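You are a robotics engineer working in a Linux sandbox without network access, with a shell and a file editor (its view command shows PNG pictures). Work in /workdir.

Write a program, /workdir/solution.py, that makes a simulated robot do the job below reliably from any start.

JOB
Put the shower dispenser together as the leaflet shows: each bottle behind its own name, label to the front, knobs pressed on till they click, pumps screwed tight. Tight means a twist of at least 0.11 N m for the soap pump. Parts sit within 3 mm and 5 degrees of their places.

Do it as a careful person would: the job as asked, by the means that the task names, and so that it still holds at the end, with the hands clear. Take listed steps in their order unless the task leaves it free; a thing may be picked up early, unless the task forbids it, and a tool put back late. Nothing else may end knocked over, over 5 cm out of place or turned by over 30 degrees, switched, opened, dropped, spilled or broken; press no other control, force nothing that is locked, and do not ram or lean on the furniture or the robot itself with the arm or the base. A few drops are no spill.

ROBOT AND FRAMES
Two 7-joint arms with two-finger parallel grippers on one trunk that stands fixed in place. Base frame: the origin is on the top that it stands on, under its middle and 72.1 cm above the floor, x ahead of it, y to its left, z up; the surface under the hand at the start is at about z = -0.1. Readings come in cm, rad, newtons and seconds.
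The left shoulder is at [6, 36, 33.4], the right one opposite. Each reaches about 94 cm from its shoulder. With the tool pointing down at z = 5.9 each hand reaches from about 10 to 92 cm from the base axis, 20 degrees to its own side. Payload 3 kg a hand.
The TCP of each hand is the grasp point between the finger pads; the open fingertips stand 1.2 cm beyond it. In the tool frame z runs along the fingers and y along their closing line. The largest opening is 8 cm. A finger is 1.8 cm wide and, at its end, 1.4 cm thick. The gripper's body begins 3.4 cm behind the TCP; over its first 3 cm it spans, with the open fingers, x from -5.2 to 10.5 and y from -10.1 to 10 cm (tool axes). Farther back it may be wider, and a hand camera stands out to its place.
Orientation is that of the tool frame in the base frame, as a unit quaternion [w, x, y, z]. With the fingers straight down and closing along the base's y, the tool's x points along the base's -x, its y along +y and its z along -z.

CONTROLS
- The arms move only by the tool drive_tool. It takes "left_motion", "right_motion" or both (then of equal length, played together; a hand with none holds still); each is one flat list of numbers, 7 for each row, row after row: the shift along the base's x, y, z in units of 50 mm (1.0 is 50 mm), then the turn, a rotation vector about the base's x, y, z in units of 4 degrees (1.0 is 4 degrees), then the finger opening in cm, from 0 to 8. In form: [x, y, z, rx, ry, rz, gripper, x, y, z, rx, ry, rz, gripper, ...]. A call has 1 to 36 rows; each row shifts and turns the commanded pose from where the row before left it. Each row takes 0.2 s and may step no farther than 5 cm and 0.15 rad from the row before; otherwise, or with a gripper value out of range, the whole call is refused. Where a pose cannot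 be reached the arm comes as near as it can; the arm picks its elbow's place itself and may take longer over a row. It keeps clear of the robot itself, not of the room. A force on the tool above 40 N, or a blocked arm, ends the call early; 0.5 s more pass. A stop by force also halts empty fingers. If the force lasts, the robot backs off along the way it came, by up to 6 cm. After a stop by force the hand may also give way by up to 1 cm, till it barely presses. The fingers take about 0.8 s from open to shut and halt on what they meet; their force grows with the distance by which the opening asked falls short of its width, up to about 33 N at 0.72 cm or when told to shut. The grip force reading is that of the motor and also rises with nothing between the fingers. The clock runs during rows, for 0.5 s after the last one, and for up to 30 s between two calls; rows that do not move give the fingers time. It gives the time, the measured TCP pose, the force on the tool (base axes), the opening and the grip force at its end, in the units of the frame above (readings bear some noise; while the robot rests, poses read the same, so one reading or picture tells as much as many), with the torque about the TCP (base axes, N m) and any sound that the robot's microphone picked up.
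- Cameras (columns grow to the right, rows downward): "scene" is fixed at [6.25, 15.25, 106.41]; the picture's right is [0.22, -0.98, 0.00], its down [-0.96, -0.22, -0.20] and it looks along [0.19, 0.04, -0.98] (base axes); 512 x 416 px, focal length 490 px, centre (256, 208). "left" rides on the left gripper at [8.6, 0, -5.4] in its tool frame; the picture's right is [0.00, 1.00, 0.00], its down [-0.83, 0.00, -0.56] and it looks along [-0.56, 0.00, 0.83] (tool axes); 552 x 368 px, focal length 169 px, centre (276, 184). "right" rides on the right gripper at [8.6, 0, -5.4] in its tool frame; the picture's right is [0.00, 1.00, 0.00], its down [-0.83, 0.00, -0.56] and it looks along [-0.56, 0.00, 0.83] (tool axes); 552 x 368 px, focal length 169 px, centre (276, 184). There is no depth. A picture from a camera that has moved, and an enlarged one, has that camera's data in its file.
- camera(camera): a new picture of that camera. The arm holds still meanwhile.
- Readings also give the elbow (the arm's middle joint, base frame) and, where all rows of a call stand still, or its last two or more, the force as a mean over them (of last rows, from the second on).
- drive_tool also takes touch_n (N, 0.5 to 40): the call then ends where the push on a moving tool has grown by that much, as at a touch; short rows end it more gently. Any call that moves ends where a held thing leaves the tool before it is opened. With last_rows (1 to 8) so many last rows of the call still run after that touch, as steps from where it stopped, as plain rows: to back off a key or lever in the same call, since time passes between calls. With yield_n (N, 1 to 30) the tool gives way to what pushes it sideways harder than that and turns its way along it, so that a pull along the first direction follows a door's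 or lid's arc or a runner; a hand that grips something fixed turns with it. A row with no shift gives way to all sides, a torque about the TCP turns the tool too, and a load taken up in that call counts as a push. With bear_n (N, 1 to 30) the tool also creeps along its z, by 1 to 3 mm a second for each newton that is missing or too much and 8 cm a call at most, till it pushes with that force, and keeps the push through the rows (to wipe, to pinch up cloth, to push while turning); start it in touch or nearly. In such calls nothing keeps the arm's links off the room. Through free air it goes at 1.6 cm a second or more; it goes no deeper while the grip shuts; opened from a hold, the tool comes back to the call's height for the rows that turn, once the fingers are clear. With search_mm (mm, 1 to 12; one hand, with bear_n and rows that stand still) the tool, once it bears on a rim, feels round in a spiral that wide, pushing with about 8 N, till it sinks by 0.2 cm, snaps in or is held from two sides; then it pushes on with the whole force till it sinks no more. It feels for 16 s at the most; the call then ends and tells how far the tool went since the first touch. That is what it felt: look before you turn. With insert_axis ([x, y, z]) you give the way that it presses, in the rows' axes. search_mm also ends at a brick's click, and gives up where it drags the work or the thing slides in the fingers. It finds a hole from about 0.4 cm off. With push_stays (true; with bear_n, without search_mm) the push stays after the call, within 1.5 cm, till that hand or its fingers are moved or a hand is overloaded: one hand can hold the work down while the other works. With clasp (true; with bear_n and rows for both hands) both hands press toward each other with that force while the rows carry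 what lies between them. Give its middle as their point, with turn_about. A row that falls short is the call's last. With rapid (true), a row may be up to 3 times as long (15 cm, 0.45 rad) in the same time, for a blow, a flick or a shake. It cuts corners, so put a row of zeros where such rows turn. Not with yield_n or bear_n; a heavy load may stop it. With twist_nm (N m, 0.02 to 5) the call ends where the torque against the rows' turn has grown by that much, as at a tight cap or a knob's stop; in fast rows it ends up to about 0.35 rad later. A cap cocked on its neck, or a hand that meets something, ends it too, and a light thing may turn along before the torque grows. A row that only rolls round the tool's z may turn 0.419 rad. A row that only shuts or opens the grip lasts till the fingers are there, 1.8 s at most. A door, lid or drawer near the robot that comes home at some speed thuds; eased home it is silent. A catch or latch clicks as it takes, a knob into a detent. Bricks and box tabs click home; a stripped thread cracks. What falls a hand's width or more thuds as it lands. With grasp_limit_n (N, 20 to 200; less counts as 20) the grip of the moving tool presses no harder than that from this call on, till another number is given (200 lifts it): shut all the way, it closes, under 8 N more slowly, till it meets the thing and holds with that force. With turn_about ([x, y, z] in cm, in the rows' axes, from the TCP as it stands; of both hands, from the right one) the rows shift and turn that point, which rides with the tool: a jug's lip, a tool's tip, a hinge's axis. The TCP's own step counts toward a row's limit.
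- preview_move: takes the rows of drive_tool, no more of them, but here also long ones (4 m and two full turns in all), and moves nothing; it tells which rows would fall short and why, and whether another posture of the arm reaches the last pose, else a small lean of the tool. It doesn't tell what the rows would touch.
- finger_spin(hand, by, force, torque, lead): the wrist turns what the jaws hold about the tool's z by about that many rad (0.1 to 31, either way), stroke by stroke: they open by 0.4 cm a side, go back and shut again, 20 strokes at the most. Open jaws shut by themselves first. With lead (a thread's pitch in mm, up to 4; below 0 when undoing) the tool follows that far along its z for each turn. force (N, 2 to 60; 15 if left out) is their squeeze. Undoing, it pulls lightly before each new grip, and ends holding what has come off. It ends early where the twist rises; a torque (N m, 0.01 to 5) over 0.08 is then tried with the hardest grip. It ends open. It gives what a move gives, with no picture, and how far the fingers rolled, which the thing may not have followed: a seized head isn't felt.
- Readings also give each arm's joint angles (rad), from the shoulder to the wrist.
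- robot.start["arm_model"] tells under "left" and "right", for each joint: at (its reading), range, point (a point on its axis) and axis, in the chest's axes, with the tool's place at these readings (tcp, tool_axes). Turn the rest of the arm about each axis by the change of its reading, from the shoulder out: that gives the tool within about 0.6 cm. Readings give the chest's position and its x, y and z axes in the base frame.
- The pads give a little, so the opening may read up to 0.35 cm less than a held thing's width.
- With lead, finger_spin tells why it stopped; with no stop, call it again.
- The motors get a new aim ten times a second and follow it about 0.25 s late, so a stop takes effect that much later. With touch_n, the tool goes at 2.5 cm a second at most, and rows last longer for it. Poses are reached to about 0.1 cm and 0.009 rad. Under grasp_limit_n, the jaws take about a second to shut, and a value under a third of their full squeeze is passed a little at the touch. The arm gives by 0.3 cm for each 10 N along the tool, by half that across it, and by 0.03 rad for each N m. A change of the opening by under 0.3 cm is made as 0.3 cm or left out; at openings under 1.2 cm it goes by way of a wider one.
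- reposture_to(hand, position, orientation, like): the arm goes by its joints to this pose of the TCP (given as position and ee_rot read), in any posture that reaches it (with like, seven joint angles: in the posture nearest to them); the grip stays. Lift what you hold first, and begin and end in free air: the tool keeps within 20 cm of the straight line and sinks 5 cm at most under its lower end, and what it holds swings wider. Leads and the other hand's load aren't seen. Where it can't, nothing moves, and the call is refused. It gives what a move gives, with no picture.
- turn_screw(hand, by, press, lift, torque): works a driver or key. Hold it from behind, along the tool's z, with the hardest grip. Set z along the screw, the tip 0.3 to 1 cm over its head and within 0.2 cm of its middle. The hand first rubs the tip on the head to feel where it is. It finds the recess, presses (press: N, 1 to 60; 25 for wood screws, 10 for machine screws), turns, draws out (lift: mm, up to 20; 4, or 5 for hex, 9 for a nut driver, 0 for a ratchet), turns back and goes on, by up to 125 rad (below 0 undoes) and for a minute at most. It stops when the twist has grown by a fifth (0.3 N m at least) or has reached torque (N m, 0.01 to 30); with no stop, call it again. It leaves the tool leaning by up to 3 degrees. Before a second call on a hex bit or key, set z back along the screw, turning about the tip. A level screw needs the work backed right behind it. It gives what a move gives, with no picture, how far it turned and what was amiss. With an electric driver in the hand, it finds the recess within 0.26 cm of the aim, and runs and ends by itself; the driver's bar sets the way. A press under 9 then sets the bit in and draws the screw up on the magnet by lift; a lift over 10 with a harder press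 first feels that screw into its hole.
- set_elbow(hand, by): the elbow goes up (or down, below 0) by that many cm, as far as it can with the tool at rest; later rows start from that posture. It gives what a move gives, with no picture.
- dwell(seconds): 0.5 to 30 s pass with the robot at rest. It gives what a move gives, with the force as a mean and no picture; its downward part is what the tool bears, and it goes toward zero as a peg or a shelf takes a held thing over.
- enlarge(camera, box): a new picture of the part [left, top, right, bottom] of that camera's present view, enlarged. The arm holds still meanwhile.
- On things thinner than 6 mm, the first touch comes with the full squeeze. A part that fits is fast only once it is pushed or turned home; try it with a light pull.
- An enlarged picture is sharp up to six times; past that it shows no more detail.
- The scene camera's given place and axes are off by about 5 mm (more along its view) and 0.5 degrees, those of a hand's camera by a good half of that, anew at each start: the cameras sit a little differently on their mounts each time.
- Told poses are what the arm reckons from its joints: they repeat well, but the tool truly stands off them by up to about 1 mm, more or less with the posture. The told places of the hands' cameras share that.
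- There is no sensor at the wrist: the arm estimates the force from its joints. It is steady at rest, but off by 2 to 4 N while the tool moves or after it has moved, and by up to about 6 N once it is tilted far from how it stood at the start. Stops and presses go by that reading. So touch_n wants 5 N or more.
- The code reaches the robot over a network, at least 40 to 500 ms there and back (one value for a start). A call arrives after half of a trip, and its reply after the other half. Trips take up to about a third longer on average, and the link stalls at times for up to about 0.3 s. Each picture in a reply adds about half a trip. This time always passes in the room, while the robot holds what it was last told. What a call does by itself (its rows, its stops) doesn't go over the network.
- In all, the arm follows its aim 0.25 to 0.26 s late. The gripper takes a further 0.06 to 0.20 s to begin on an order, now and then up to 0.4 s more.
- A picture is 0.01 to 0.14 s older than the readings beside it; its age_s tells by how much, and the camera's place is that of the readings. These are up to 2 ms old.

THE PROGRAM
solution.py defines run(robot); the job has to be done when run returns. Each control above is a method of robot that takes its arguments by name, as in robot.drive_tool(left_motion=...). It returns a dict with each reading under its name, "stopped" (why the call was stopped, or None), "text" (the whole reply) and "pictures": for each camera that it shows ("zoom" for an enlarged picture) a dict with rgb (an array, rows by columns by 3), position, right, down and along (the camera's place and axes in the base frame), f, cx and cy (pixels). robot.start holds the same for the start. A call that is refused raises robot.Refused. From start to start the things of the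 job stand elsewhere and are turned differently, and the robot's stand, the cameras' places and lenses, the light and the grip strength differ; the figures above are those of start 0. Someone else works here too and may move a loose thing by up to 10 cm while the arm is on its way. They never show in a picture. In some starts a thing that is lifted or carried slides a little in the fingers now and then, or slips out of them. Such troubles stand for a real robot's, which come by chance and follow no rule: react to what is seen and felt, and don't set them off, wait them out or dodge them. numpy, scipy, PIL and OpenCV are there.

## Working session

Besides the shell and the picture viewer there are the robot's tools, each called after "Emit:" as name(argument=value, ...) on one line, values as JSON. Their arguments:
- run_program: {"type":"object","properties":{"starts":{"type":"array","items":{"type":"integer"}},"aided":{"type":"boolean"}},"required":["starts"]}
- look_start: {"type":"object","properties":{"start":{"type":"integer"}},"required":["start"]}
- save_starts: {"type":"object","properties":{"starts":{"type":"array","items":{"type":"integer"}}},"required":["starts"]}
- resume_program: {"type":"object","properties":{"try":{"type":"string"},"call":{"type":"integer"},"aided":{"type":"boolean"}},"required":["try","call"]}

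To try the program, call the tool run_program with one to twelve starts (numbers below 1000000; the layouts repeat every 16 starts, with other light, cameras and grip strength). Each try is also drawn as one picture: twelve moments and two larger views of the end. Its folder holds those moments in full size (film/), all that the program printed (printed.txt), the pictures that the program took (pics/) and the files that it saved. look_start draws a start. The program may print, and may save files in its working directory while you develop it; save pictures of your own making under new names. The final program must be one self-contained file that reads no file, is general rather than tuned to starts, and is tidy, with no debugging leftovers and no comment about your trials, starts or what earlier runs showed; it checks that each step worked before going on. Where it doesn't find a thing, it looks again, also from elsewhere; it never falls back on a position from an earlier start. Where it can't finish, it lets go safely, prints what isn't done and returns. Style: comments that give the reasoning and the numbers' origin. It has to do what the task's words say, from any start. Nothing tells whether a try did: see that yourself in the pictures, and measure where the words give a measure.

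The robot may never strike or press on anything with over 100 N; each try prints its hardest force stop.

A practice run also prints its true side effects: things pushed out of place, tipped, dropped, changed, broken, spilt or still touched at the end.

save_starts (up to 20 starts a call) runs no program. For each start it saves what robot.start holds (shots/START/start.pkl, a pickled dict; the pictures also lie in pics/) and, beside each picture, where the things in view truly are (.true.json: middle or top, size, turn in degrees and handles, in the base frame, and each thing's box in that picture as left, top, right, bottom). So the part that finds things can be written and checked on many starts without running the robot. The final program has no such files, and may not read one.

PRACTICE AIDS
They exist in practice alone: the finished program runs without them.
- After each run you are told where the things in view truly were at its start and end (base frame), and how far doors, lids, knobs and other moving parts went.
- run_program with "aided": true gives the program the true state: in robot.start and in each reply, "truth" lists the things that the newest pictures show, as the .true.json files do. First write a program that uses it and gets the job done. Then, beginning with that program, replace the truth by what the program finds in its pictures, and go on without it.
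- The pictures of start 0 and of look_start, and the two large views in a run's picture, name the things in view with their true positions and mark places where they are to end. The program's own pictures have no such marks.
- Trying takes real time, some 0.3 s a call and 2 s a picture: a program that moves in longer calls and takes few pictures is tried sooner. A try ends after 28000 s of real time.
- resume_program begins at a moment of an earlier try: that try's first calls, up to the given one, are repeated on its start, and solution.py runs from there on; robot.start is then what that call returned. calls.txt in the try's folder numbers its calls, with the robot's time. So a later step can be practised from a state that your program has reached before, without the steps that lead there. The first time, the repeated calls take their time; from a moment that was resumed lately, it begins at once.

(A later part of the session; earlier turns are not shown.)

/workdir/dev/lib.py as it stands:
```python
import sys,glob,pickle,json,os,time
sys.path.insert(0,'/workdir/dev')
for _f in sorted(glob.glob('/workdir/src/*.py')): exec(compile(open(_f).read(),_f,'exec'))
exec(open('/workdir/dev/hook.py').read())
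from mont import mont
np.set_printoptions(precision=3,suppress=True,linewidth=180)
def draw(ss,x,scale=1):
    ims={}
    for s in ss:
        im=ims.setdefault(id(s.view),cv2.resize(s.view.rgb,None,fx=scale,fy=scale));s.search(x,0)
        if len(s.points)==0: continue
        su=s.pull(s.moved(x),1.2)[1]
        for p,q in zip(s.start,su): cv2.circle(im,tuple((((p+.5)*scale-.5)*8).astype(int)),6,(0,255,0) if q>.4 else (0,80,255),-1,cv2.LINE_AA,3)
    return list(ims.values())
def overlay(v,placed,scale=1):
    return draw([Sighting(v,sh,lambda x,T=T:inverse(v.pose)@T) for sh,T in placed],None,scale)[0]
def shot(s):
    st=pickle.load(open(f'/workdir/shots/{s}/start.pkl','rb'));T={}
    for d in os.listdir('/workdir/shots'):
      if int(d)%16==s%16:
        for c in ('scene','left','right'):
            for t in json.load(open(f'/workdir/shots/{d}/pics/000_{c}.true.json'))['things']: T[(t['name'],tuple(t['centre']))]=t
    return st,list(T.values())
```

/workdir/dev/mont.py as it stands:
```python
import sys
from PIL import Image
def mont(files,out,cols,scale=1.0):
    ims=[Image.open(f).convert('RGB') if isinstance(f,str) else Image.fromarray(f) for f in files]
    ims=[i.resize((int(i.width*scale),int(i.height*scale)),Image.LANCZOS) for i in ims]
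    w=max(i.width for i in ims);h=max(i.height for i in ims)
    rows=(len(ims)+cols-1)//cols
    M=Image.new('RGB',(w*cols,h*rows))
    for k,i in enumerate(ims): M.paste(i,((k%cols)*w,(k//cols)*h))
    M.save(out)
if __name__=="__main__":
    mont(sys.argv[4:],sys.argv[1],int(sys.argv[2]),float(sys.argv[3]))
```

```bash
cd /workdir && cat src/55_*.py src/80_*.py
```

```text
# ---------------------------------------------------------------------------
# The kit: how each part is held and where it belongs
# ---------------------------------------------------------------------------

def pointing_down(yaw, pitch=0.0):
    """Tool axes with the fingers down. The hand camera looks along the heading yaw; pitch lowers its gaze."""
    return spin(z=yaw) @ spin(y=np.pi + pitch)


ALL_ROUND = rad(np.arange(0, 360, 30))
HALF_TURNS = (0, np.pi)
# A hand may lean about its closing line, which helps near an arm's foot and beside tall things.
LEANS = (0, 0.3, -0.3, 0.6, -0.6)
FINE_LEANS = (*LEANS, 0.15, -0.15, 0.45, -0.45, 0.8, -0.8)


def holds_at(places, yaws, leans=LEANS):
    """(cost, tool pose in the part's frame) for each (x, y, z, cost) place of the grasp point."""
    return [(cost + 3 * abs(lean), shift(x, y, z) @ pointing_down(yaw, lean))
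            for x, y, z, cost in places for yaw in yaws for lean in leans]


def resting(shape, axes):
    """The pose of a shape that is turned like this, on the table's top and centred on the origin."""
    corners = apply(axes, shape.corners[shape.corners[:, 2] >= 0])
    return shift(*-corners.mean(0)[:2], -corners[:, 2].min()) @ axes


def lying(shape, roll=0.0, lean=np.pi / 2):
    return resting(shape, spin(y=lean) @ spin(z=roll))


def hand_uppermost(rests, hold):
    return max(rests, key=lambda rest: np.min(HAND_BALLS[:, :3] @ (rest @ hold)[2, :3]))


# Where to take a part that has fallen over: (distance above its axis, height on the part, cost).
# The distance keeps the fingertips off the table, and the palm off a bottle's body.
FALLEN_GRASPS = {BOTTLE: [(1.4, 6.5, 0), (1.4, 4.0, 0.3), (0, 10.7, 1.0)],
                 KNOB: [(0.55, 1.7, 0), (0.55, 1.0, 0.5), (0, 0.4, 0)],
                 PUMP: [(0.2, 1.2, 0), (0.4, -3.0, 3.0), (0.7, -6.0, 4.0)]}
# (height, width): below that height a part has another width than where it is usually held.
LOWER_WIDTHS = {BOTTLE: [(9.0, 5.2)], PUMP: [(-1.0, 0.5), (2.6, 3.2)]}
# Less good holds for tight corners: a knob off the pads' middle, a bottle from the side, the dish by an end.
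SPARE_HOLDS = {KNOB: [(cost, spin(z=yaw) @ hold) for yaw in rad(np.arange(0, 360, 6)) for cost, hold in
                      holds_at([(x, 0, 1.65, 1.0) for x in (0.5, -0.5)], [0], np.arange(-0.9, 0.91, 0.15))],
               BOTTLE: holds_at([(0, 0, 10.7, 0)], ALL_ROUND + rad(15), (*LEANS, 0.9, -0.9, -1.2)),
               DISH: holds_at([(x, 0, 1.8, 1.5) for x in (9.25, -9.25)], rad([90, -90]), LEANS[:3])}


class Part(Thing):
    """A thing that goes into the dispenser."""

    STEEPEST = 0.35     # rad: tilted farther than this it counts as fallen

    def __init__(self, name, shape, colour, rests, period, width, holds, seats, entry):
        super().__init__(name, shape, colour, rests, period)
        self.width = width          # between the fingers, in its usual holds
        self.holds = self.roomy(holds, 0.1)
        self.fallen = False         # whether it lies so that its usual holds are no use
        self.wedged = False         # whether it lies so close to something that no true hold is left
        self.layovers = 0           # how often in a row it has been left on the table otherwise than upright
        self.seats = seats          # poses in the caddy's frame, all equally right
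        self.entry = entry          # how far above its seat it can first touch something
        self.seat = None            # its pose in the caddy's frame, once it is in there
        self.done = False           # seen in its seat and, for a knob or a pump, made fast
        self.doubts = 0             # how often it has looked wrong there
        self.clicked = False        # of a knob
        self.turned = 0.0           # of a pump: how far down its thread it is (rad)
        self.clues = np.zeros(4)    # of a bottle, for each side from the front on: 1 has the label, -1 is bare

    def lose(self):
        super().lose()
        self.wedged = False

    def width_at(self, hold):
        return next((width for height, width in LOWER_WIDTHS.get(self.shape, []) if hold[2, 3] < height), self.width)

    def span_at(self, hold):
        """The room that it takes between fingers 2.2 cm wide, which is more if they cross it aslant."""
        skew = np.arcsin(min(abs(hold[2, 1]), 0.99))
        return round(min(self.width_at(hold) / np.cos(skew) + 2.2 * np.tan(skew), 2 * self.shape.radius), 1)

    def is_firm(self, hold):
        """Whether this hold is good for more than pulling the part out of a corner."""
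        return abs(hold[2, 1]) < 0.2 and hold[2, 3] > -1 and not self.wedged

    def is_ready(self, hold):
        """Whether it can go straight to its seat like this. A pump has to be held by its head for that."""
        return self.facing and self.is_firm(hold) and not (self.fallen and self.shape is PUMP)

    def roomy(self, holds, least):
        """Those of the holds that leave this much room between the part and the hand's body or camera."""
        gaps = Blocks([(self.shape, np.eye(4))]).gap(*carried(np.array([hold for _, hold in holds]), HAND_BALLS))
        return list(itertools.compress(holds, gaps > least))

    def present_holds(self, cornered):
        if not self.fallen:
            return self.roomy(self.holds + SPARE_HOLDS.get(self.shape, []) * cornered, 0.1)
        return [(cost, hold) for cost, hold in self.roomy(self.fallen_holds(cornered), 0.4)
                if tilt(self.pose @ hold) > 1.9 and self.span_at(hold) < 6.7]

    def makeshift_holds(self, random):
        """Its holds made shallower and tipped out of true, at random. They will do to pull it into the open."""
        holds, blocks, found = self.present_holds(True), Blocks([(self.shape, np.eye(4))]), []
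        for k in random.choice(len(holds), 3000 * bool(holds)):
            (cost, hold), twist = holds[k], random.uniform(-1, 1, 3) * (0.4, 0.5, 0.25)
            hold = hold @ shift(z=0.5) @ spin(*twist) @ shift(z=-random.uniform(0.5, 0.8))
            by_rim = self.shape is DISH and self.width_at(hold) < 1
            if self.width_at(hold) < 1.5 * self.width_at(holds[k][1]) and self.span_at(hold) < 6.7 \
                    and (by_rim or blocks.gap(*carried(hold[None], finger_balls(self.span_at(hold) + 0.8))) > 0):
                found.append((cost + np.abs(twist) @ (8, 1, 8), hold))
        return found and self.roomy(found, 0.4)

    def fallen_holds(self, cornered):
        """It is best taken with the hand leaning toward its top, so that the hand can also stand it up."""
        sides = ALL_ROUND[::3] if self.shape is BOTTLE else ALL_ROUND if tilt(self.pose) > 2.7 else \
            np.arctan2(self.pose[2, 1], self.pose[2, 0]) + np.array([0, 0.3, -0.3] if cornered else [0])
        skews = np.arange(-3, 4) * 0.3 if cornered and tilt(self.pose) < 2.7 and self.shape is not KNOB else [0]
        holds = [(cost + 2.5 * abs(lean - 0.8) + 4 * abs(skew) ** 0.3,
                  spin(z=side) @ shift(x, 0, z) @ spin(x=skew) @ pointing_down(yaw, lean * np.cos(yaw)))
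                 for side in sides for x, z, cost in FALLEN_GRASPS[self.shape] for skew in skews
                 for yaw in HALF_TURNS for lean in np.arange(0.05, 3.0, 0.3 if skew else 0.15)]
        if cornered and self.shape is KNOB:     # it is small enough to be pinched any way round
            above = inverse(self.pose) @ frame(self.middle + 0.6 * UP)
            holds += [(5 + abs(lean), above @ pointing_down(yaw, lean))
                      for yaw in rad(np.arange(0, 360, 8)) for lean in np.arange(-1, 1.01, 0.125)]
        return holds

    def stopovers(self, hold):
        """(cost, pose on the table) of the ways to leave the fallen part if this hold cannot stand it up."""
        # Lying in the open it offers better holds. A knob let go leaning by less than 40 degrees rights itself.
        rolls = rad(np.arange(0, 360, 90 if self.shape is BOTTLE else 10))
        return [(cost, hand_uppermost([lying(self.shape, roll, lean) for roll in rolls], hold))
                for lean, cost in [(np.pi / 2, 8)] + [(0.45, 2), (2.1, 10)] * (self.shape is KNOB)]

    @property
    def facing(self):
        """Whether it is known which side is its front."""
        return self.shape is not BOTTLE or self.clues[0] > self.clues[1:].max() + 0.3


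class Slab(Part):
    """The dish or the bar. Fallen, it is taken by one end, turned over in the air and laid down far end first."""

    STEEPEST = 0.5

    def width_at(self, hold):
        by_rim = abs(hold[1, 3]) > 1.65 or abs(hold[0, 3]) > 9
        return self.width if by_rim else np.ptp(self.shape.corners[:, 1:] @ hold[1:3, 1])

    def span_at(self, hold):
        return round(self.width_at(hold), 1)

    def is_firm(self, hold):
        return np.abs(hold[1:3, 1]).max() > 0.95 and not self.wedged

    def is_ready(self, hold):
        return self.is_firm(hold) and not self.fallen

    def fallen_holds(self, cornered):
        holds = []
        for side in ALL_ROUND[::1 if cornered else 3]:
            middle = frame(self.shape.middle) @ spin(x=side)
            # On edge the pads have to cover the dish's rim; else they go as deep as the table lets them.
            above = 1.5 if abs(np.sin(side)) > 0.95 else 1.5 - np.ptp(self.shape.corners @ middle[:3, 2]) / 2
            holds += [(2.5 * abs(lean - 1.1) + (8.2 - x) / 2 + 4 * abs(np.sin(2 * side)),
                       middle @ spin(z=end) @ shift(x, 0, above) @ pointing_down(yaw, lean * np.cos(yaw)))
                      for end in HALF_TURNS for x in (8.2, 4, 0) for yaw in HALF_TURNS
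                      for lean in np.arange(-0.6, 1.6, 0.15)]
        return holds

    def stopovers(self, hold):
        # Let go with one end on the table, it falls flat. The steep slopes need the fingers at the upper end.
        slopes = [0.2, -0.2, 0.4, -0.4] + [-np.sign(hold[0, 3]) * s for s in (0.6, 0.8, 1.0) if abs(hold[0, 3]) > 3]
        sloping = [(5 * abs(slope), lying(self.shape, lean=slope)) for slope in slopes if self.is_firm(hold)]
        return sloping + [(14, hand_uppermost([resting(self.shape, spin(x=side)) for side in ALL_ROUND], hold))]


class Kit:
    def __init__(self):
        upright, on_edge = [np.eye(4)], spin(x=np.pi / 2)
        self.leaflet = Thing("leaflet", LEAFLET, "print", upright)
        self.caddy = Thing("caddy", CADDY, "dark", upright)
        self.rack = Thing("rack", RACK, "wood", upright)
        # No finger fits between the seated dish and the wall behind it, so it is pinched by its front rim,
        # with the fingertips just above the caddy's lip. Held far from its middle it tends to droop.
        self.dish = Slab("drip dish", DISH, "pale", [*upright, resting(DISH, on_edge)], np.pi, 0.3,
                         holds_at([(x, y, 1.8, x * x / 16) for x in (0, 3.5, -3.5, 7, -7) for y in (1.85, -1.85)],
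                                  HALF_TURNS, FINE_LEANS),
                         [shift(0, DISH_Y, FLOOR) @ spin(z=yaw) for yaw in HALF_TURNS], 3.3)
        # By the neck, so that the hand may face any way. The name plates will give the seats.
        self.bottles = [Part(f"{name} bottle", BOTTLE, colour, [*upright, lying(BOTTLE)], np.pi / 2, 2.4,
                             holds_at([(0, 0, 10.7, 0)], ALL_ROUND), [], 4.0) for colour, name in BOTTLE_NAMES.items()]
        # The fingertips stay above its underside, which comes to lie on the bottles.
        self.bar = Slab("locking bar", BAR, "pale", [shift(z=BAR_REST), *upright, resting(BAR, on_edge)], np.pi, 4.0,
                        holds_at([(x, 0, 1.33, abs(x) / 2) for x in (0, 1.5, -1.5, 5.3, -5.3)], HALF_TURNS, FINE_LEANS),
                        [shift(0, ROW_Y, SHOULDER) @ spin(z=yaw) for yaw in HALF_TURNS], 2.9)
        self.knobs = [Part(f"{nth} knob", KNOB, "pale", [*upright, lying(KNOB)], 0, 1.9,
                           holds_at([(0, 0, 1.5, 0)], rad(np.arange(0, 360, 10)), FINE_LEANS),
                           [shift(x, ROW_Y, SHOULDER + BAR_THICK) @ spin(z=yaw)
                            for x in (-POST_X, POST_X) for yaw in ALL_ROUND], 1.4) for nth in ("first", "second")]
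        # By the head, with the nozzle between the fingers: at the collar they would sweep into the knobs.
        # Tightening turns a bottle through its play of about 2 degrees, so the nozzle starts a little ahead.
        self.pumps = [Part(f"{nth} pump", PUMP, "dark",
                           [shift(z=RACK_HIGH), *(lying(PUMP, roll) for roll in HALF_TURNS)], 2 * np.pi, 2.3,
                           holds_at([(0, 0, 4.0, 0)], rad([90, -90]), (0,))
                           + holds_at([(0, 0, 4.0, 0.5)], rad([65, 90, 115, -65, -90, -115])),
                           [shift(x, ROW_Y, THREAD_TOP) @ spin(z=0.02) for x in (-PITCH, 0, PITCH)], TUBE + 1.2)
                      for nth in ("first", "second", "third")]
        self.parts = [self.dish, *self.bottles, self.bar, *self.knobs, *self.pumps]     # in the leaflet's order
        self.things = [self.leaflet, self.caddy, self.rack, *self.parts]

    def seated(self):
        return [part for part in self.parts if part.seat is not None]

    def free_seats(self, part):
        taken = [other.seat for other in self.seated() if other is not part and other.shape is part.shape]
        return [seat for seat in part.seats if all(apart(seat, other) > 2 for other in taken)]

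    def put(self, part, seat):
        part.seat, part.pose = seat, self.caddy.pose @ seat
        part.askew = part.fallen = False

    def seat_under(self, part):
        """The free seat that the part is in, within 3 mm and 5 degrees, or None. A loose knob stands higher."""
        for seat in self.free_seats(part) * bool(part.facing):
            off = inverse(self.caddy.pose @ seat) @ part.pose
            angle, rise = (tilt(off), 1.0) if part.shape is KNOB else (angle_between(off, np.eye(4)), 0.3)
            if np.hypot(*off[:2, 3]) < 0.3 and abs(off[2, 3]) < rise and angle < rad(5):
                return seat
        return None

    def dispenser(self):
        """The caddy with all that is in it, as one thing to look for."""
        caddy = self.caddy
        solids = [apply(part.seat, solid) for part in self.seated() for solid in part.shape.solids]
        whole = Thing("caddy", Shape(CADDY.solids + solids, 0.5), "print", caddy.rests) if solids else copy.copy(caddy)
        whole.pose = caddy.last_pose if caddy.pose is None else caddy.pose
        return whole

    def lose_caddy(self):
        for thing in (self.caddy, *self.seated()):
            thing.lose()

    def move_caddy(self, pose):
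        self.caddy.pose = pose
        for part in self.seated():
            part.pose = pose @ part.seat


# ---------------------------------------------------------------------------
# The job
# ---------------------------------------------------------------------------

class Job:
    ATTEMPTS = 20       # for each part
    DETOUR = 2.0        # the cost of setting a part down on the way, against that of awkward postures

    def __init__(self, robot):
        self.kit = Kit()
        self.room = Room(self.kit.things)
        self.body = Body(robot, self.room)
        self.eyes = Eyes(self.body)
        self.survey = Survey(self.kit, self.eyes)
        self.handling = Handling(self.survey)
        self.fitting = Fitting(self.handling)
        self.robot = robot #DEV

    def work(self):
        if not self.insist("looking round", self.survey.begin, lambda: self.room.bar_rest is not None, 4):
            return
        for part in self.kit.parts:
            checkpoint(self, self.kit.parts.index(part)) #DEV
            # Later parts can go on over one that is in its place, even if it couldn't be confirmed.
            if not self.assemble(part) and part.seat is None:
                return
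            self.secure_knobs(part)

    def insist(self, what, step, is_done, attempts):
        bumped = False
        for _ in range(attempts):
            if is_done():
                break
            try:
                self.clear_hands()
                if bumped:
                    # Something isn't where it was taken to be. Looking for the caddy also checks all round it.
                    bumped = False
                    self.kit.lose_caddy()
                step()
            except Trouble as trouble:
                print(f"{what}: {trouble}")
                bumped |= isinstance(trouble, Bump)
                print('TROUBLE at call', self.robot.n) #DEV
                checkpoint(self, f't{self.robot.n}') #DEV
        return is_done()

    def assemble(self, part, attempts=ATTEMPTS):
        def step():
            self.survey.locate(self.kit.caddy, part, *self.kit.bottles, *self.kit.pumps)
            if part.seat is None:
                self.place(part)
            elif not part.doubts % 2 and part.shape in (KNOB, PUMP) and not part.clicked:
                self.fitting.fasten(part)
            if part.seat is not None and not part.done:
                self.fitting.check(part)

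        self.handling.tried.clear()
        return self.insist(part.name, step, lambda: part.done, attempts)

    def secure_knobs(self, latest):
        """A pop tells that a knob has come out of its catch: most likely the one next to the latest part."""
        knobs = [knob for knob in self.kit.knobs if knob.clicked]
        knobs.sort(key=lambda knob: apart(knob.seat, latest.seat))
        if self.body.catches >= len(knobs):
            return
        print("A knob has popped loose, so it is pressed on again.")
        for attempts, knob in itertools.product((1, 6), knobs):
            if self.body.catches < len(knobs):
                knob.clicked = knob.done = False
                self.assemble(knob, attempts)
        for knob in knobs:
            knob.clicked = knob.done = self.body.catches >= len(knobs)

    def place(self, part):
        """Carry the part to its seat or, if no good hold suits both ends, to a spot from where one does."""
        handling, kit = self.handling, self.kit
        hand = next((hand for hand, load in self.body.load.items() if load), None)
        if hand is None:
            # A hand that is to stand a pump up needs the rack to itself, so the other pumps go first.
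            in_rack = [pump for pump in kit.pumps if pump.seat is None and not pump.fallen]
            if part.shape is PUMP and part.fallen and in_rack:
                return self.assemble(in_rack[0], 3)
            if not part.fallen:
                self.survey.find_label(part)
            # Ways that are open in the model, yet fail again and again, count as shut.
            picks = handling.picks(part) if len(handling.tried) < 24 else []
            seats = [kit.caddy.pose @ seat for seat in kit.free_seats(part)]
            ways = handling.ways(part, [pick for pick in picks if part.is_ready(pick[2])], seats)
            if not ways or ways[0][0] > picks[0][0] + self.DETOUR:
                relays = handling.relays(part, picks)
                if relays and (not ways or relays[0][0] + self.DETOUR < ways[0][0]):
                    print('RELAY') #DEV
                    return handling.set_down(handling.take(part, relays))
            if not ways and part.askew and not part.fallen:
                part.fallen = True
                raise NoWay(f"the {part.name} lies too much askew for its usual holds")
            if not ways:
                return self.make_room(part)
            hand = handling.take(part, ways)
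        held, grip = self.body.load[hand]
        # After three tries in one grip, that grip may be what is wrong.
        handling.uses += 1
        if not (held is part and handling.uses <= 3 and part.is_ready(inverse(grip)) and self.fitting.fit(hand)):
            handling.set_down(hand)

    def make_room(self, part):
        """No hand can get at the part: move a bottle near it, else try makeshift holds, else look at it anew."""
        handling = self.handling
        handling.tried.clear()
        near = [bottle for bottle in self.kit.bottles if bottle is not part and bottle.seat is None
                and np.linalg.norm(bottle.middle - part.middle) < handling.ELBOW_ROOM]
        for bottle in sorted(near, key=lambda bottle: np.linalg.norm(bottle.middle - part.middle)):
            relays = handling.relays(bottle, handling.picks(bottle))
            if relays:
                return handling.set_down(handling.take(bottle, relays))
        if part.wedged:
            part.lose()
        else:
            part.wedged = True
        raise NoWay(f"no hand can get at the {part.name}")

    def clear_hands(self):
        body = self.body
        for hand in HANDS:
            # What is in its seat may be fast there, and must not be pulled on.
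            if body.load[hand] and body.load[hand][0].seat is not None:
                body.release(hand)
            if not body.load[hand] and body.asked[hand] == 0:
                body.set_opening(hand, body.opening(hand) + 1.0, wait=3)
            body.rise(hand)

    def put_down(self):
        def step():
            self.survey.locate(self.kit.caddy)
            self.handling.set_down(hand)

        for hand in HANDS:
            if self.body.load[hand]:
                self.insist("putting down", step, lambda: not self.body.load[hand], 2)

    def let_go(self):
        """Whatever is still held is left right under the hand."""
        body = self.body
        for hand in HANDS:
            if body.load[hand]:
                body.trail[hand].append(body.tool(hand))
                height = body.load[hand][0].corners()[:, 2].min() - self.room.level
                body.step(hand, -height * UP, touch_n=self.handling.TOUCH)
                body.release(hand)


def run(robot):
    robot = Proxy(robot) #DEV
    job = Job(robot)
    for stage in (job.work, job.put_down, job.let_go, job.clear_hands):
        try:
            stage()
        except Exception as trouble:     # whatever went wrong, the hands still have to let go and get clear
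            print(f"Stopped: {trouble}.")
            import traceback; print(traceback.format_exc()) #DEV
    missing = [part.name for part in job.kit.parts if not part.done]
    print("Not done: " + ", ".join(missing) if missing else "The dispenser is put together.")
    print('cpu', time.process_time()) #DEV
```

```bash
cd /workdir && ls runs/059_start3013/v0[45]* && python dev/mont.py /tmp/m.png 4 0.6 runs/059_start3013/v04[3-9]*.jpg runs/059_start3013/v050*.jpg
```

```text
runs/059_start3013/v040_exam.jpg
runs/059_start3013/v041_exam.jpg
runs/059_start3013/v042_pick.jpg
runs/059_start3013/v043_pick.jpg
runs/059_start3013/v044_pick.jpg
runs/059_start3013/v045_pick.jpg
runs/059_start3013/v046_pick.jpg
runs/059_start3013/v047_pick.jpg
runs/059_start3013/v048_pick.jpg
runs/059_start3013/v049_pick.jpg
runs/059_start3013/v050_pick.jpg
runs/059_start3013/v051_exam.jpg
runs/059_start3013/v052_exam.jpg
runs/059_start3013/v053_exam.jpg
runs/059_start3013/v054_pick.jpg
runs/059_start3013/v055_pick.jpg
runs/059_start3013/v056_pick.jpg
runs/059_start3013/v057_pick.jpg
runs/059_start3013/v058_pick.jpg
runs/059_start3013/v059_pick.jpg
```

View /tmp/m.png

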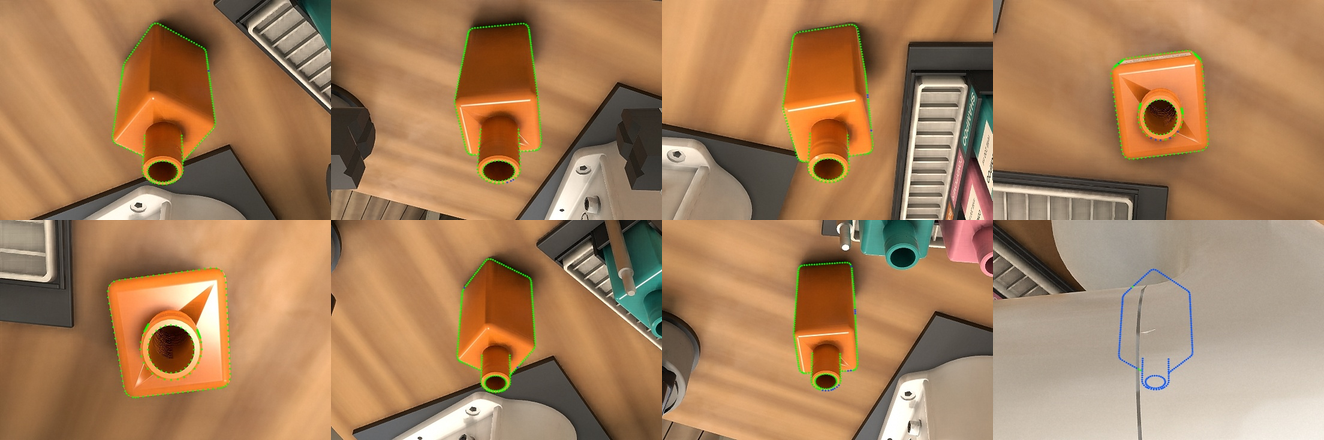

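```bash
cd /workdir && cat src/70_*.py src/45_*.py
```

```text
# ---------------------------------------------------------------------------
# Looking
# ---------------------------------------------------------------------------

MOUNT_SPREAD = [0.4] * 3 + [0.006] * 3      # how far a hand camera sits off its given place (cm, rad)
POSTURE_SPREAD = [0.03] * 3 + [0.0007] * 3  # how far the told pose errs from one posture to the next


class Eyes:
    """Takes pictures, calibrates the hand cameras, and finds and measures things."""

    def __init__(self, body):
        self.body, self.room, self.robot = body, body.room, body.robot
        self.mount_error = {camera: np.zeros(6) for camera in (*HANDS, "scene")}

    def view(self, picture, camera):
        body = self.body
        view = View(picture, camera, self.mount_error[camera], body.opening(camera) if camera in HANDS else None)
        view.colours = Colours(view.rgb)
        # A hand camera sees its own hand from so near that balls are no use for that.
        balls = [body.arms[hand].balls(body.joints(hand)) if hand == camera else body.balls(hand) for hand in HANDS]
        view.robot = robot_pixels(view, body.fixed, (np.vstack([centres[0] for centres, _ in balls]),
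                                                     np.hstack([radii for _, radii in balls])))
        return view

    def wide(self, camera):
        self.body.settle()
        return self.view(self.robot.camera(camera=camera)["pictures"][camera], camera)

    def close(self, hand, points, spare=1.0):
        """An enlarged picture from the hand's camera that takes in these points, and spare cm round them."""
        self.body.settle()
        start = self.robot.start["pictures"][hand]
        size = np.array(start["rgb"].shape[1::-1])
        seen = apply(inverse(self.body.tool(hand) @ MOUNT @ nudge(self.mount_error[hand])), points)
        depth = np.maximum(seen[:, 2:], 2)
        low, high = (np.clip(end((seen[:, :2] + side * spare) / depth * start["f"], 0) + size / 2, 0, size)
                     for end, side in ((np.min, -1), (np.max, 1)))
        extent = np.ceil(size * np.clip(np.max((high - low) / size), 1 / 6, 1))     # sharp up to six times
        corner = np.clip(np.round((low + high - extent) / 2), 0, size - extent)
        reply = self.robot.enlarge(camera=hand, box=[int(v) for v in (*corner, *(corner + extent))])
        return self.view(reply["pictures"]["zoom"], hand)

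    def share_past_load(self, hand, tool, points):
        """The share of these points that the hand's camera would show from a tool pose, past fingers and load."""
        part, grip = self.body.load[hand]
        view = View(self.robot.start["pictures"][hand], hand, self.mount_error[hand], self.body.opening(hand))
        return view.shows(apply(view.tool @ inverse(tool), points), [(part.shape, view.tool @ grip)]).mean()

    def stand_over(self, hand, spot, heights, yaws, pitches=(0.0, 0.3), behind=(0.0, 0.35), suits=lambda eye: True):
        """Bring the hand's camera over a spot, or a share of its height behind it, to a place that suits.

        False if it can't."""
        poses = []
        for height, yaw, back in itertools.product(heights, yaws, behind):
            eye = apply(shift(*spot[:2], self.room.level + height) @ spin(z=yaw), (-back * height, 0, 0))
            if suits(eye):
                poses += [frame(eye) @ pointing_down(yaw, pitch) @ frame(-MOUNT[:3, 3]) for pitch in pitches]
        body = self.body
        poses, blocks = np.reshape(poses, (-1, 4, 4)), body.surroundings()
        poses = poses[body.travel_slack(poses, body.travel_balls(hand), blocks) > 0]
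        costs, joints = body.follow(hand, poses[:, None], blocks)
        for k in np.argsort(costs)[:3]:
            if np.isfinite(costs[k]):
                try:
                    body.travel(hand, joints[k, 0])
                    return True
                except NoWay:
                    continue
        return False

    # -- calibration ------------------------------------------------------------

    def find_fingers(self, hand, views):
        """A first calibration: shift the camera until the fingers' edges lie on those that all views share."""
        view = views[0]
        slopes = [np.dstack([cv2.Sobel(v.smooth(0.8), -1, *order) for order in ((1, 0), (0, 1))]) for v in views]
        shared = np.mean([np.tanh(2 * np.linalg.norm(slope, axis=2)) for slope in slopes], 0)
        dark = np.mean([v.colours["dark"] for v in views], 0)
        edges, pads = [], []
        for shape, pose in view.fingers():
            to_camera = inverse(view.told) @ pose
            edges.append(apply(to_camera, shape.points[shape.edges_from(inverse(to_camera)[:3, 3])[::3]]))
            pad = shape.solids[0]
            pads.append(apply(to_camera, pad.mean(0) + 0.7 * (pad - pad.mean(0))))
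        trials = np.array(list(itertools.product(np.arange(-1.2, 1.21, 0.1), repeat=3)))
        score = sum(sample(image, view.pixels(np.vstack(points) - trials[:, None])).mean(1)
                    for image, points in ((shared, edges), (0.5 * dark, pads)))
        self.mount_error[hand][:3] = trials[score.argmax()]

    def finger_views(self, hand):
        pad = apply(shift(y=self.body.opening(hand) / 2), FINGER.solids[0])
        return [self.close(hand, apply(self.body.tool(hand), pad * (1, side, 1)), 1.2) for side in (1, -1)]

    def calibrate(self, finger_views, thing, views):
        """Fit both cameras' mounts, and the table's height, to the fingers and to one thing seen from all round."""
        def camera(view, x, posture=0):
            first = 6 * HANDS.index(view.camera)
            return inverse(view.told @ nudge(x[first:first + 6] + posture))

        def locate(view, first):
            return lambda x: camera(view, x, x[first:first + 6]) @ thing.pose @ nudge(x[12:18])

        sightings = [Sighting(view, shape, lambda x, v=view, p=pose: camera(v, x) @ p, weight=0.3)
                     for view in finger_views for shape, pose in view.fingers()]
        sightings += [Sighting(view, thing.shape, locate(view, 18 + 6 * k), self.room.placed([thing]))
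                      for k, view in enumerate(views)]
        # The unknowns: six for each mount, six for the thing, and six for each picture of it.
        spread = 2 * MOUNT_SPREAD + [2, 2, 1, 0.001, 0.001, 0.2] + len(views) * POSTURE_SPREAD
        x = np.zeros(len(spread))
        x[:12] = np.hstack([self.mount_error[hand] for hand in HANDS])
        x = fit(sightings[:-len(views)], spread[:12] + [0] * (len(x) - 12), (0.25, 0.1), x)
        x = fit(sightings[-len(views):], [0] * 12 + spread[12:18] + [0] * (len(x) - 18), (1.6, 0.8, 0.4), x)
        x = fit(sightings, spread, (0.2, 0, 0), x)
        for k, hand in enumerate(HANDS):
            self.mount_error[hand][:] = x[6 * k:6 * k + 6]
        support = [sighting.support(x) for sighting in sightings[-len(views):]]
        thing.pose = thing.pose @ nudge(x[12:18])
        return min(support)

    # -- finding and measuring ----------------------------------------------------

    def judge(self, thing, pose, views, hidden, screens=()):
        """Mean likeness over the views that show that place; one glimpse of it counts for little."""
        scores, shares = np.array([likeness(view, thing, pose, mask, screens) for view, mask in zip(views, hidden)]).T
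        return float(scores @ shares ** 2 / (np.sum(shares ** 2) + 0.15))

    def hidden(self, view, thing):
        return view.robot | covered(view, self.room.placed([thing, *thing.bearers]))

    def misleading(self, view, thing):
        """The pixels that show walls or floor, or the dark fittings that hold the robot."""
        inset, high = (0, BOTTLE_HIGH) if thing.shape is BOTTLE else (1.5, 0)      # no wall has a bottle's colour
        half = self.room.width / 2 - inset
        top = Shape([box(2 - TABLE_DEEP, -inset, -half, half, -1, high)], 99)
        dark = [(CLAMP, np.eye(4))] + [(PLATE, pose) for shape, pose in self.body.fixed if shape is FOOT]
        return covered(view, dark * (thing.colour == "dark")) | ~covered(view, [(top, self.room.table)])

    def search(self, thing, views, rests=None):
        """The best (score, pose) for the thing in these pictures, leaving out what known things explain."""
        hidden = [self.hidden(view, thing) | self.misleading(view, thing) for view in views]
        if thing.shape is LEAFLET:
            score, pose = search_leaflet(views, hidden, self.room)
            pose, support = self.measure(thing, pose, views, reaches=(1.5, 0.7, 0))
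            return np.sqrt(max(score, 0)) * support, pose
        found = []
        for rest in rests or thing.rests[:1]:
            for view, mask in zip(views, hidden):
                for _, pose in distinct(thing, search_view(view, thing, rest, self.room.level, mask), 4):
                    found.append((self.judge(thing, pose, views, hidden), pose))
        poses = [pose for _, pose in distinct(thing, found, 5)]
        if thing.name == "caddy":
            poses += [pose @ spin(z=np.pi) for pose in poses[:2]]      # only its edges tell front from back
        trials = [(1.0, pose, (1.5, 0.7, 0)) for pose in poses]
        # Most likely it is still where it was. That counts most for the dish, which looks the same a rib further on.
        trials += [(1.12 if thing.shape is DISH else 1.03, thing.pose, (0.6, 0.2, 0))] * (thing.pose is not None)
        best = (0.0, None)
        for favour, pose, reaches in trials:
            pose, support = self.measure(thing, pose, views, reaches=reaches)
            score = favour * self.judge(thing, pose, views, hidden) * (0.6 + 0.5 * support)
            best = max(best, (score, pose), key=lambda entry: entry[0])
        return best

    def search_freely(self, thing, views, guess):
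        """(score, pose) of a thing near the guess that may lie any way, also on or against others."""
        room = self.room
        # The leaflet and the bottles' labels are as pale as the pale parts.
        alike = [(other.shape, other.pose) for other in room.things if other is not thing and other.pose is not None
                 and (other.colour == thing.colour or (other.shape in (LEAFLET, BOTTLE) and thing.colour == "pale"))]
        hidden = [view.robot | self.misleading(view, thing) | covered(view, alike) for view in views]

        def best_of(poses):
            rated = []
            for pose in poses:
                pose, support = self.measure_freely(thing, pose, views)
                if apply(pose, thing.shape.corners)[:, 2].min() < room.level - 1.2:
                    support /= 2    # nothing reaches into the table
                colour = self.judge(thing, pose, views, hidden, room.placed([thing]))
                rated.append((support * np.sqrt(max(colour, 0)), pose))
                print('      trial', P(pose), round(support, 2), round(rated[-1][0], 2)) #DEV
            return distinct(thing, rated, 4)

        found = search_space(views, hidden, thing, apply(guess, thing.shape.middle), room)
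        flat = [entry for rest in thing.rests for view, mask in zip(views, hidden)
                for entry in search_view(view, thing, rest, room.level, mask) if apart(entry[1], guess) < 15]
        found = best_of([guess] + [pose for _, pose in distinct(thing, found, 8) + distinct(thing, flat, 3)])
        # Colour and outline hardly tell top from bottom. The bar is the same either way up.
        poses = [pose @ way_up for _, pose in found for way_up in (np.eye(4), thing.shape.turned_over)]
        return best_of(pose for pose in poses if thing.shape is not BAR or tilt(pose) <= np.pi / 2)[0]

    def measure_freely(self, thing, pose, views):
        spread = (1, 1, 1, 0.3, 0.3, 0.3 if thing.period else 0)
        reaches = np.array([1.2, 0.6, 0.3, 0.1, 0]) * min(1, thing.shape.radius / 4)
        return self.measure(thing, pose, views, spread, reaches, pose @ frame(thing.shape.middle), slack=0.03)

    def measure(self, thing, pose, views, spread=(2, 2, 0.02, 0, 0, 0.3), reaches=(0.8, 0.3, 0), axes=None, riders=(),
                slack=0.0):
        """Refine a pose on the pictures' edges: (pose, share of edges found).

        spread is in the frame axes. riders are things that sit on this one and move with it.
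        slack is how far each picture's camera may be off to the side."""
        axes = frame(pose[:3, 3]) if axes is None else axes

        def moved(x):
            return axes @ nudge(x[:6]) @ inverse(axes)

        def locate(k, place):
            return lambda x: shift(*x[6 + 2 * k:8 + 2 * k]) @ inverse(views[k].pose) @ moved(x) @ place

        sightings = [Sighting(view, member.shape, locate(k, place), self.room.placed([member]),
                              0.05 if view.camera == "scene" else 1.0)
                     for member, place in [(thing, pose), *((rider, rider.pose) for rider in riders)]
                     for k, view in enumerate(views)]
        x = fit(sightings, [*spread, *[slack] * 2 * len(views)], reaches)
        support = [sighting.support(x) for sighting in sightings]
        counts = [len(sighting.points) * sighting.weight + 1e-6 for sighting in sightings]
        return moved(x) @ pose, float(np.average(support, weights=counts))


# ---------------------------------------------------------------------------
# What is in the way
# ---------------------------------------------------------------------------

# Balls (link, x, y, z, radius) that cover the right arm, from its shoulder, all joints at zero.
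# The left arm is its mirror image.
ARM_BALLS = np.array([
    (0, 0, -7.5, 0, 6), (0, 0, -2, 0, 6.5), (1, 0, 2, 0, 6.5), (1, 0, 7.5, 0, 6), (1, 0, 3, 7, 6.5),
    (1, 0, 0, 13, 6.2), (1, 0, 0, 18, 6), (2, 0, 0, 22, 6), (2, 3, 2, 27, 6), (2, 8.2, 6, 31.6, 5.6),
    (2, 8.2, 2, 31.6, 5.8), (3, 8.2, -2, 31.6, 5.8), (3, 8.2, -6, 31.6, 5.6), (3, 2, -1, 37, 6),
    (3, 0, 0, 42, 6), (4, 0, 0, 48, 6), (4, 0, 4.5, 52, 5), (4, 0, 8, 57, 3.6), (4, 0, 9, 62, 3.6),
    (4, 0, 8, 70, 5.4), (4, 0, 3, 70, 5.4), (5, 0, -1, 70, 5.4), (5, -8.8, 0, 65.5, 5.2),
    (5, -8.8, 0, 71, 4.9), (6, -8.8, 0, 75.8, 4.6)])
# The same for the hand (x, y, z, radius in the tool frame): the body's underside, its bulk, the plug on
# its back, the camera with its strut, and the wrist's rim with its side grip and cable. The two hands
# have these last on opposite sides, so both sides are covered.
HAND_BALLS = np.array(
    [(x, y, -4.7, 1.3) for x in (-1, 1) for y in np.linspace(-8.9, 8.9, 11)]
    + [(0, y, z, 2.4) for y in np.linspace(-7.9, 7.9, 7) for z in (-6.5, -8.9)]
    + [(-4.1, y, z, 1.2) for y in (-0.8, 0.8) for z in (-5.3, -6.4, -7.5)]
    + [(9.3, y, -6.3, 1.7) for y in (-0.5, 0.5)] + [(6.6, 0, -7.7, 1.3), (4, 0, -9, 1.4)]
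    + [(3 * np.cos(a), 3 * np.sin(a), -12.2, 1.6) for a in rad(np.arange(0, 360, 36))]
    + [(x, y, -12.7, 2.1) for x in (-1.7, 1.7) for y in (-6.8, 6.8)] + [(0, y, -11.5, 2) for y in (-8.5, 8.5)])
HAND_HULL = np.array([(0, y, -7, 4.5) for y in (-6.5, 0, 6.5)] + [(0, y, -12, 4.5) for y in (-5, 5)]
                     + [(0, y, -1.5, 3.5) for y in (-3, 3)] + [(8, 0, -6.5, 3.5)])
FINGER_BALLS = np.array([(x, y, z, 0.45) for x in (-0.62, 0.62) for y in (0.45, 0.95) for z in (0.75, 0)]
                        + [(x, y, z, 0.7) for x in (-0.45, 0.45) for y, z in ((1.3, -1), (1.9, -1.9), (2.1, -2.9))])
# The robot's own fixed parts: the arms' feet and first links, and the scene camera's foot and boom.
FOOT = Shape([rounded(11.4, 9.5, 7, [(0, 0), (0, 5)]) - (4.1, 0, 0),
              rounded(10, 7.2, 7, [(0, 0), (0, 14)]) - (3.3, 0, 0), lathe([(6.2, 0), (6.2, 37)])], 9)
PLATE = Shape([box(-17, 9.5, -10.5, 10.5, -0.5, 0)], 30)
STAND = Shape([lathe([(6, 0), (6, 6)]), box(-12, 5, -3.5, 3.5, 0, 12.5)], 9)
CLAMP = Shape([lathe([(8, 0), (8, 14)])], 9)
BOOM = Shape([lathe([(2.6, 0), (2.6, 100)])], 50)
BOOM_POSE = shift(-0.8, 0, 8) @ spin(y=rad(-12))


class Blocks:
    """Shapes as round-cornered blocks, for measuring distances."""

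    def __init__(self, placed):
        rows = []
        for shape, pose in placed:
            for solid in shape.solids:
                middle, half = (solid.max(0) + solid.min(0)) / 2, np.ptp(solid, axis=0) / 2
                radius = (half[:2].sum() - np.abs(solid - middle)[:, :2].sum(1).max()) / (2 - np.sqrt(2))
                rows.append((inverse(pose @ frame(middle)), half, min(radius, *half[:2]), apply(pose, solid)))
        self.rows = [(back, half, radius, spots.min(0), spots.max(0)) for back, half, radius, spots in rows]

    def gap(self, centres, radii, far=6.0):
        """For each posture (first axis) the least gap between its balls and the blocks, up to far."""
        gaps = np.full(centres.shape[:2], far)
        reach = np.broadcast_to(radii, gaps.shape)
        x, y, z = np.ascontiguousarray(centres.transpose(2, 0, 1))
        wide = reach + far
        for back, half, radius, low, high in self.rows:
            near = (z - wide < high[2]) & (y - wide < high[1]) & (y + wide > low[1]) \
                & (x - wide < high[0]) & (x + wide > low[0])
            if near.any():
                out = np.abs(apply(back, centres[near])) - half + (radius, radius, 0)
                side = np.hypot(*np.maximum(out[:, :2], 0).T) + np.minimum(out[:, :2].max(1), 0) - radius
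                distance = np.hypot(np.maximum(side, 0), np.maximum(out[:, 2], 0)) \
                    + np.minimum(np.maximum(side, out[:, 2]), 0)
                gaps[near] = np.minimum(gaps[near], distance - reach[near])
        return gaps.min(1)


def carried(poses, balls):
    """Centres and radii of balls that ride on each of the poses."""
    return balls[:, :3] @ poses[:, :3, :3].transpose(0, 2, 1) + poses[:, None, :3, 3], balls[:, 3]


def finger_balls(opening):
    one = FINGER_BALLS + (0, opening / 2, 0, 0)
    return np.vstack([one, one * (1, -1, 1, 1)])


def ball_gap(one, other):
    distances = np.linalg.norm(one[0][:, :, None] - other[0][:, None], axis=3)
    return (distances - one[1][:, None] - other[1]).min((1, 2))


class Room:
    """The table, the walls at three of its edges, and the things on it."""

    def __init__(self, things):
        self.things = things
        self.level = 0.0            # the top's height
        self.cruise = 28.0          # travel stays above this: anything might stand lower down, unseen or moved
        self.table, self.width = None, None
        self.bar_rest = None        # where the bar first lay: its wooden rest stays there

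    def wall_gap(self, centres, radii):
        local = apply(inverse(self.table), centres)
        return (np.minimum(-local[..., 0], self.width / 2 - np.abs(local[..., 1])) - radii).min(-1)

    def spots(self, step, inset):
        """A grid of points on the table's top."""
        deep, across = np.arange(inset - TABLE_DEEP, -inset, step), np.arange(inset, self.width - inset, step)
        return apply(self.table, list(itertools.product(deep, across - self.width / 2, [self.level])))

    def placed(self, but=()):
        names = [thing.name for thing in but]
        return [(thing.shape, thing.pose) for thing in self.things
                if thing.pose is not None and thing.name not in names]

    def share_in_sight(self, eye, points, thing):
        """The share of these points, on or near a thing, that the other things leave in sight from there."""
        hidden = np.zeros(len(points), bool)
        for shape, pose in self.placed([thing, *thing.bearers]):
            hidden |= shape.hides(apply(inverse(pose), eye), apply(inverse(pose), points))
        return 1 - hidden.mean()

    def blocks(self, but=(), extra=()):
        # The leaflet leans back; an upright block round it would claim the air above it.
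        return Blocks([(LEAFLET_BERTH, pose @ LEAFLET_LEAN) if shape is LEAFLET else (shape, pose)
                       for shape, pose in [*self.placed(but), *extra]])
```

```bash
cd /workdir && cat dev/fake.py | head -90; grep -n "def robot_pixels" -A22 src/*.py; sed -n 505,512p runs/059_start3013/calls.txt | cut -c1-200
```

```text
from lib import *
class Fake:
    class Refused(Exception): pass
    def __init__(s,st): s.start=st
def true_pose(t):
    T=shift(t['centre'][0],t['centre'][1],t['foot_top_z'][0])@spin(z=rad(t['yaw']))
    return T@shift(0,1,TUBE) if 'pump' in t['name'] else T
def fake_job(s):
    st,T=shot(s);j=Job(Fake(st))
    first=[j.eyes.view(p,c) for c,p in st['pictures'].items()]
    j.room.table,j.room.width=find_table(first)
    by=lambda n:[true_pose(t) for t in T if n in t['name']]
    for n,ts in (('caddy',[j.kit.caddy]),('leaflet',[j.kit.leaflet]),('dish',[j.kit.dish]),('shampoo',j.kit.bottles[:1]),('condi',j.kit.bottles[1:2]),('body',j.kit.bottles[2:]),('bar',[j.kit.bar]),('knob',j.kit.knobs),('pump',j.kit.pumps)):
        for t,p in zip(ts,by(n)): t.pose=p
    j.room.level=j.kit.caddy.pose[2,3];j.room.unseen=0
    j.kit.rack.pose=shift(*np.mean([p.pose[:2,3] for p in j.kit.pumps],0),j.room.level)@spin(z=heading(j.kit.pumps[0].pose))
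    return j
def load(r,cal=None):
    v=View(r,r['camera'],r['cal'] if cal is None else cal.get(r['camera'],np.zeros(6)),r['opening']);v.colours=Colours(v.rgb);v.robot=np.unpackbits(r['robot'])[:v.rgb[...,0].size].reshape(v.rgb.shape[:2])>0;return v
def ck_job(path):
    c=pickle.load(open(path,'rb'));os.makedirs('/tmp/w',exist_ok=True);cwd=os.getcwd();os.chdir('/tmp/w')
    j=restore(Fake(c['readings']),os.path.join(cwd,path));os.chdir(cwd);return j
def pic(j,path,cam):
    d=json.load(open(path[:-4]+'.json'));d['rgb']=cv2.imread(path)[...,::-1];return j.eyes.view(d,cam)
def lastpic(run,n):
    "file of the picture taken at the program's call n"
    k=sum(1 for l in open(f'{run}/trace.txt') if l.split()[0].isdigit() and int(l.split()[0])<=n and l.split()[2] in('camera','enlarge'))
    return sorted((f for f in glob.glob(f'{run}/pics/*.png') if '/000_' not in f),key=lambda f:int(os.path.basename(f).split('_')[0]))[k-1]
src/50_find.py:105:def robot_pixels(view, fixed, balls):
src/50_find.py-106-    """The pixels that show the robot itself."""
src/50_find.py-107-    own = [(PALM, view.tool), *view.fingers()] if view.opening is not None else []
src/50_find.py-108-    mask = covered(view, fixed + own).astype(np.uint8)
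src/50_find.py-109-    for centre, radius in zip(apply(inverse(view.pose), balls[0]), balls[1]):
src/50_find.py-110-        if centre[2] > radius + 2:
src/50_find.py-111-            # Off the picture's middle a ball's image is drawn out.
src/50_find.py-112-            size = (radius + 0.7) * view.f * np.linalg.norm(centre) / centre[2] ** 2
src/50_find.py-113-            cv2.circle(mask, tuple(int(v) for v in view.pixels(centre)), int(size), 1, -1)
src/50_find.py-114-    return mask > 0
src/50_find.py-115-
src/50_find.py-116-
src/50_find.py-117-def likeness(view, thing, pose, hidden, screens=()):
src/50_find.py-118-    """The thing's colour inside its outline less that around it, and the share of it that is in sight."""
src/50_find.py-119-    middle = apply(inverse(view.pose) @ pose, thing.shape.middle)
src/50_find.py-120-    corners = view.project(apply(pose, thing.shape.corners))
src/50_find.py-121-    if middle[2] < 2:
src/50_find.py-122-        return 0.0, 0.0
src/50_find.py-123-    width = 0.5 * view.f / middle[2]
src/50_find.py-124-    low = np.maximum(corners.min(0) - width - 3, -view.size)
src/50_find.py-125-    high = np.minimum(corners.max(0) + width + 3, 2 * view.size)
src/50_find.py-126-    if np.any(high - low < 3):
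src/50_find.py-127-        return 0.0, 0.0
505 870.1 s reposture_to
506 872.0 s reposture_to
507 873.9 s reposture_to
508 874.8 s drive_tool
509 875.9 s dwell
510 876.1 s enlarge
511 878.5 s reposture_to
512 880.3 s reposture_to
```

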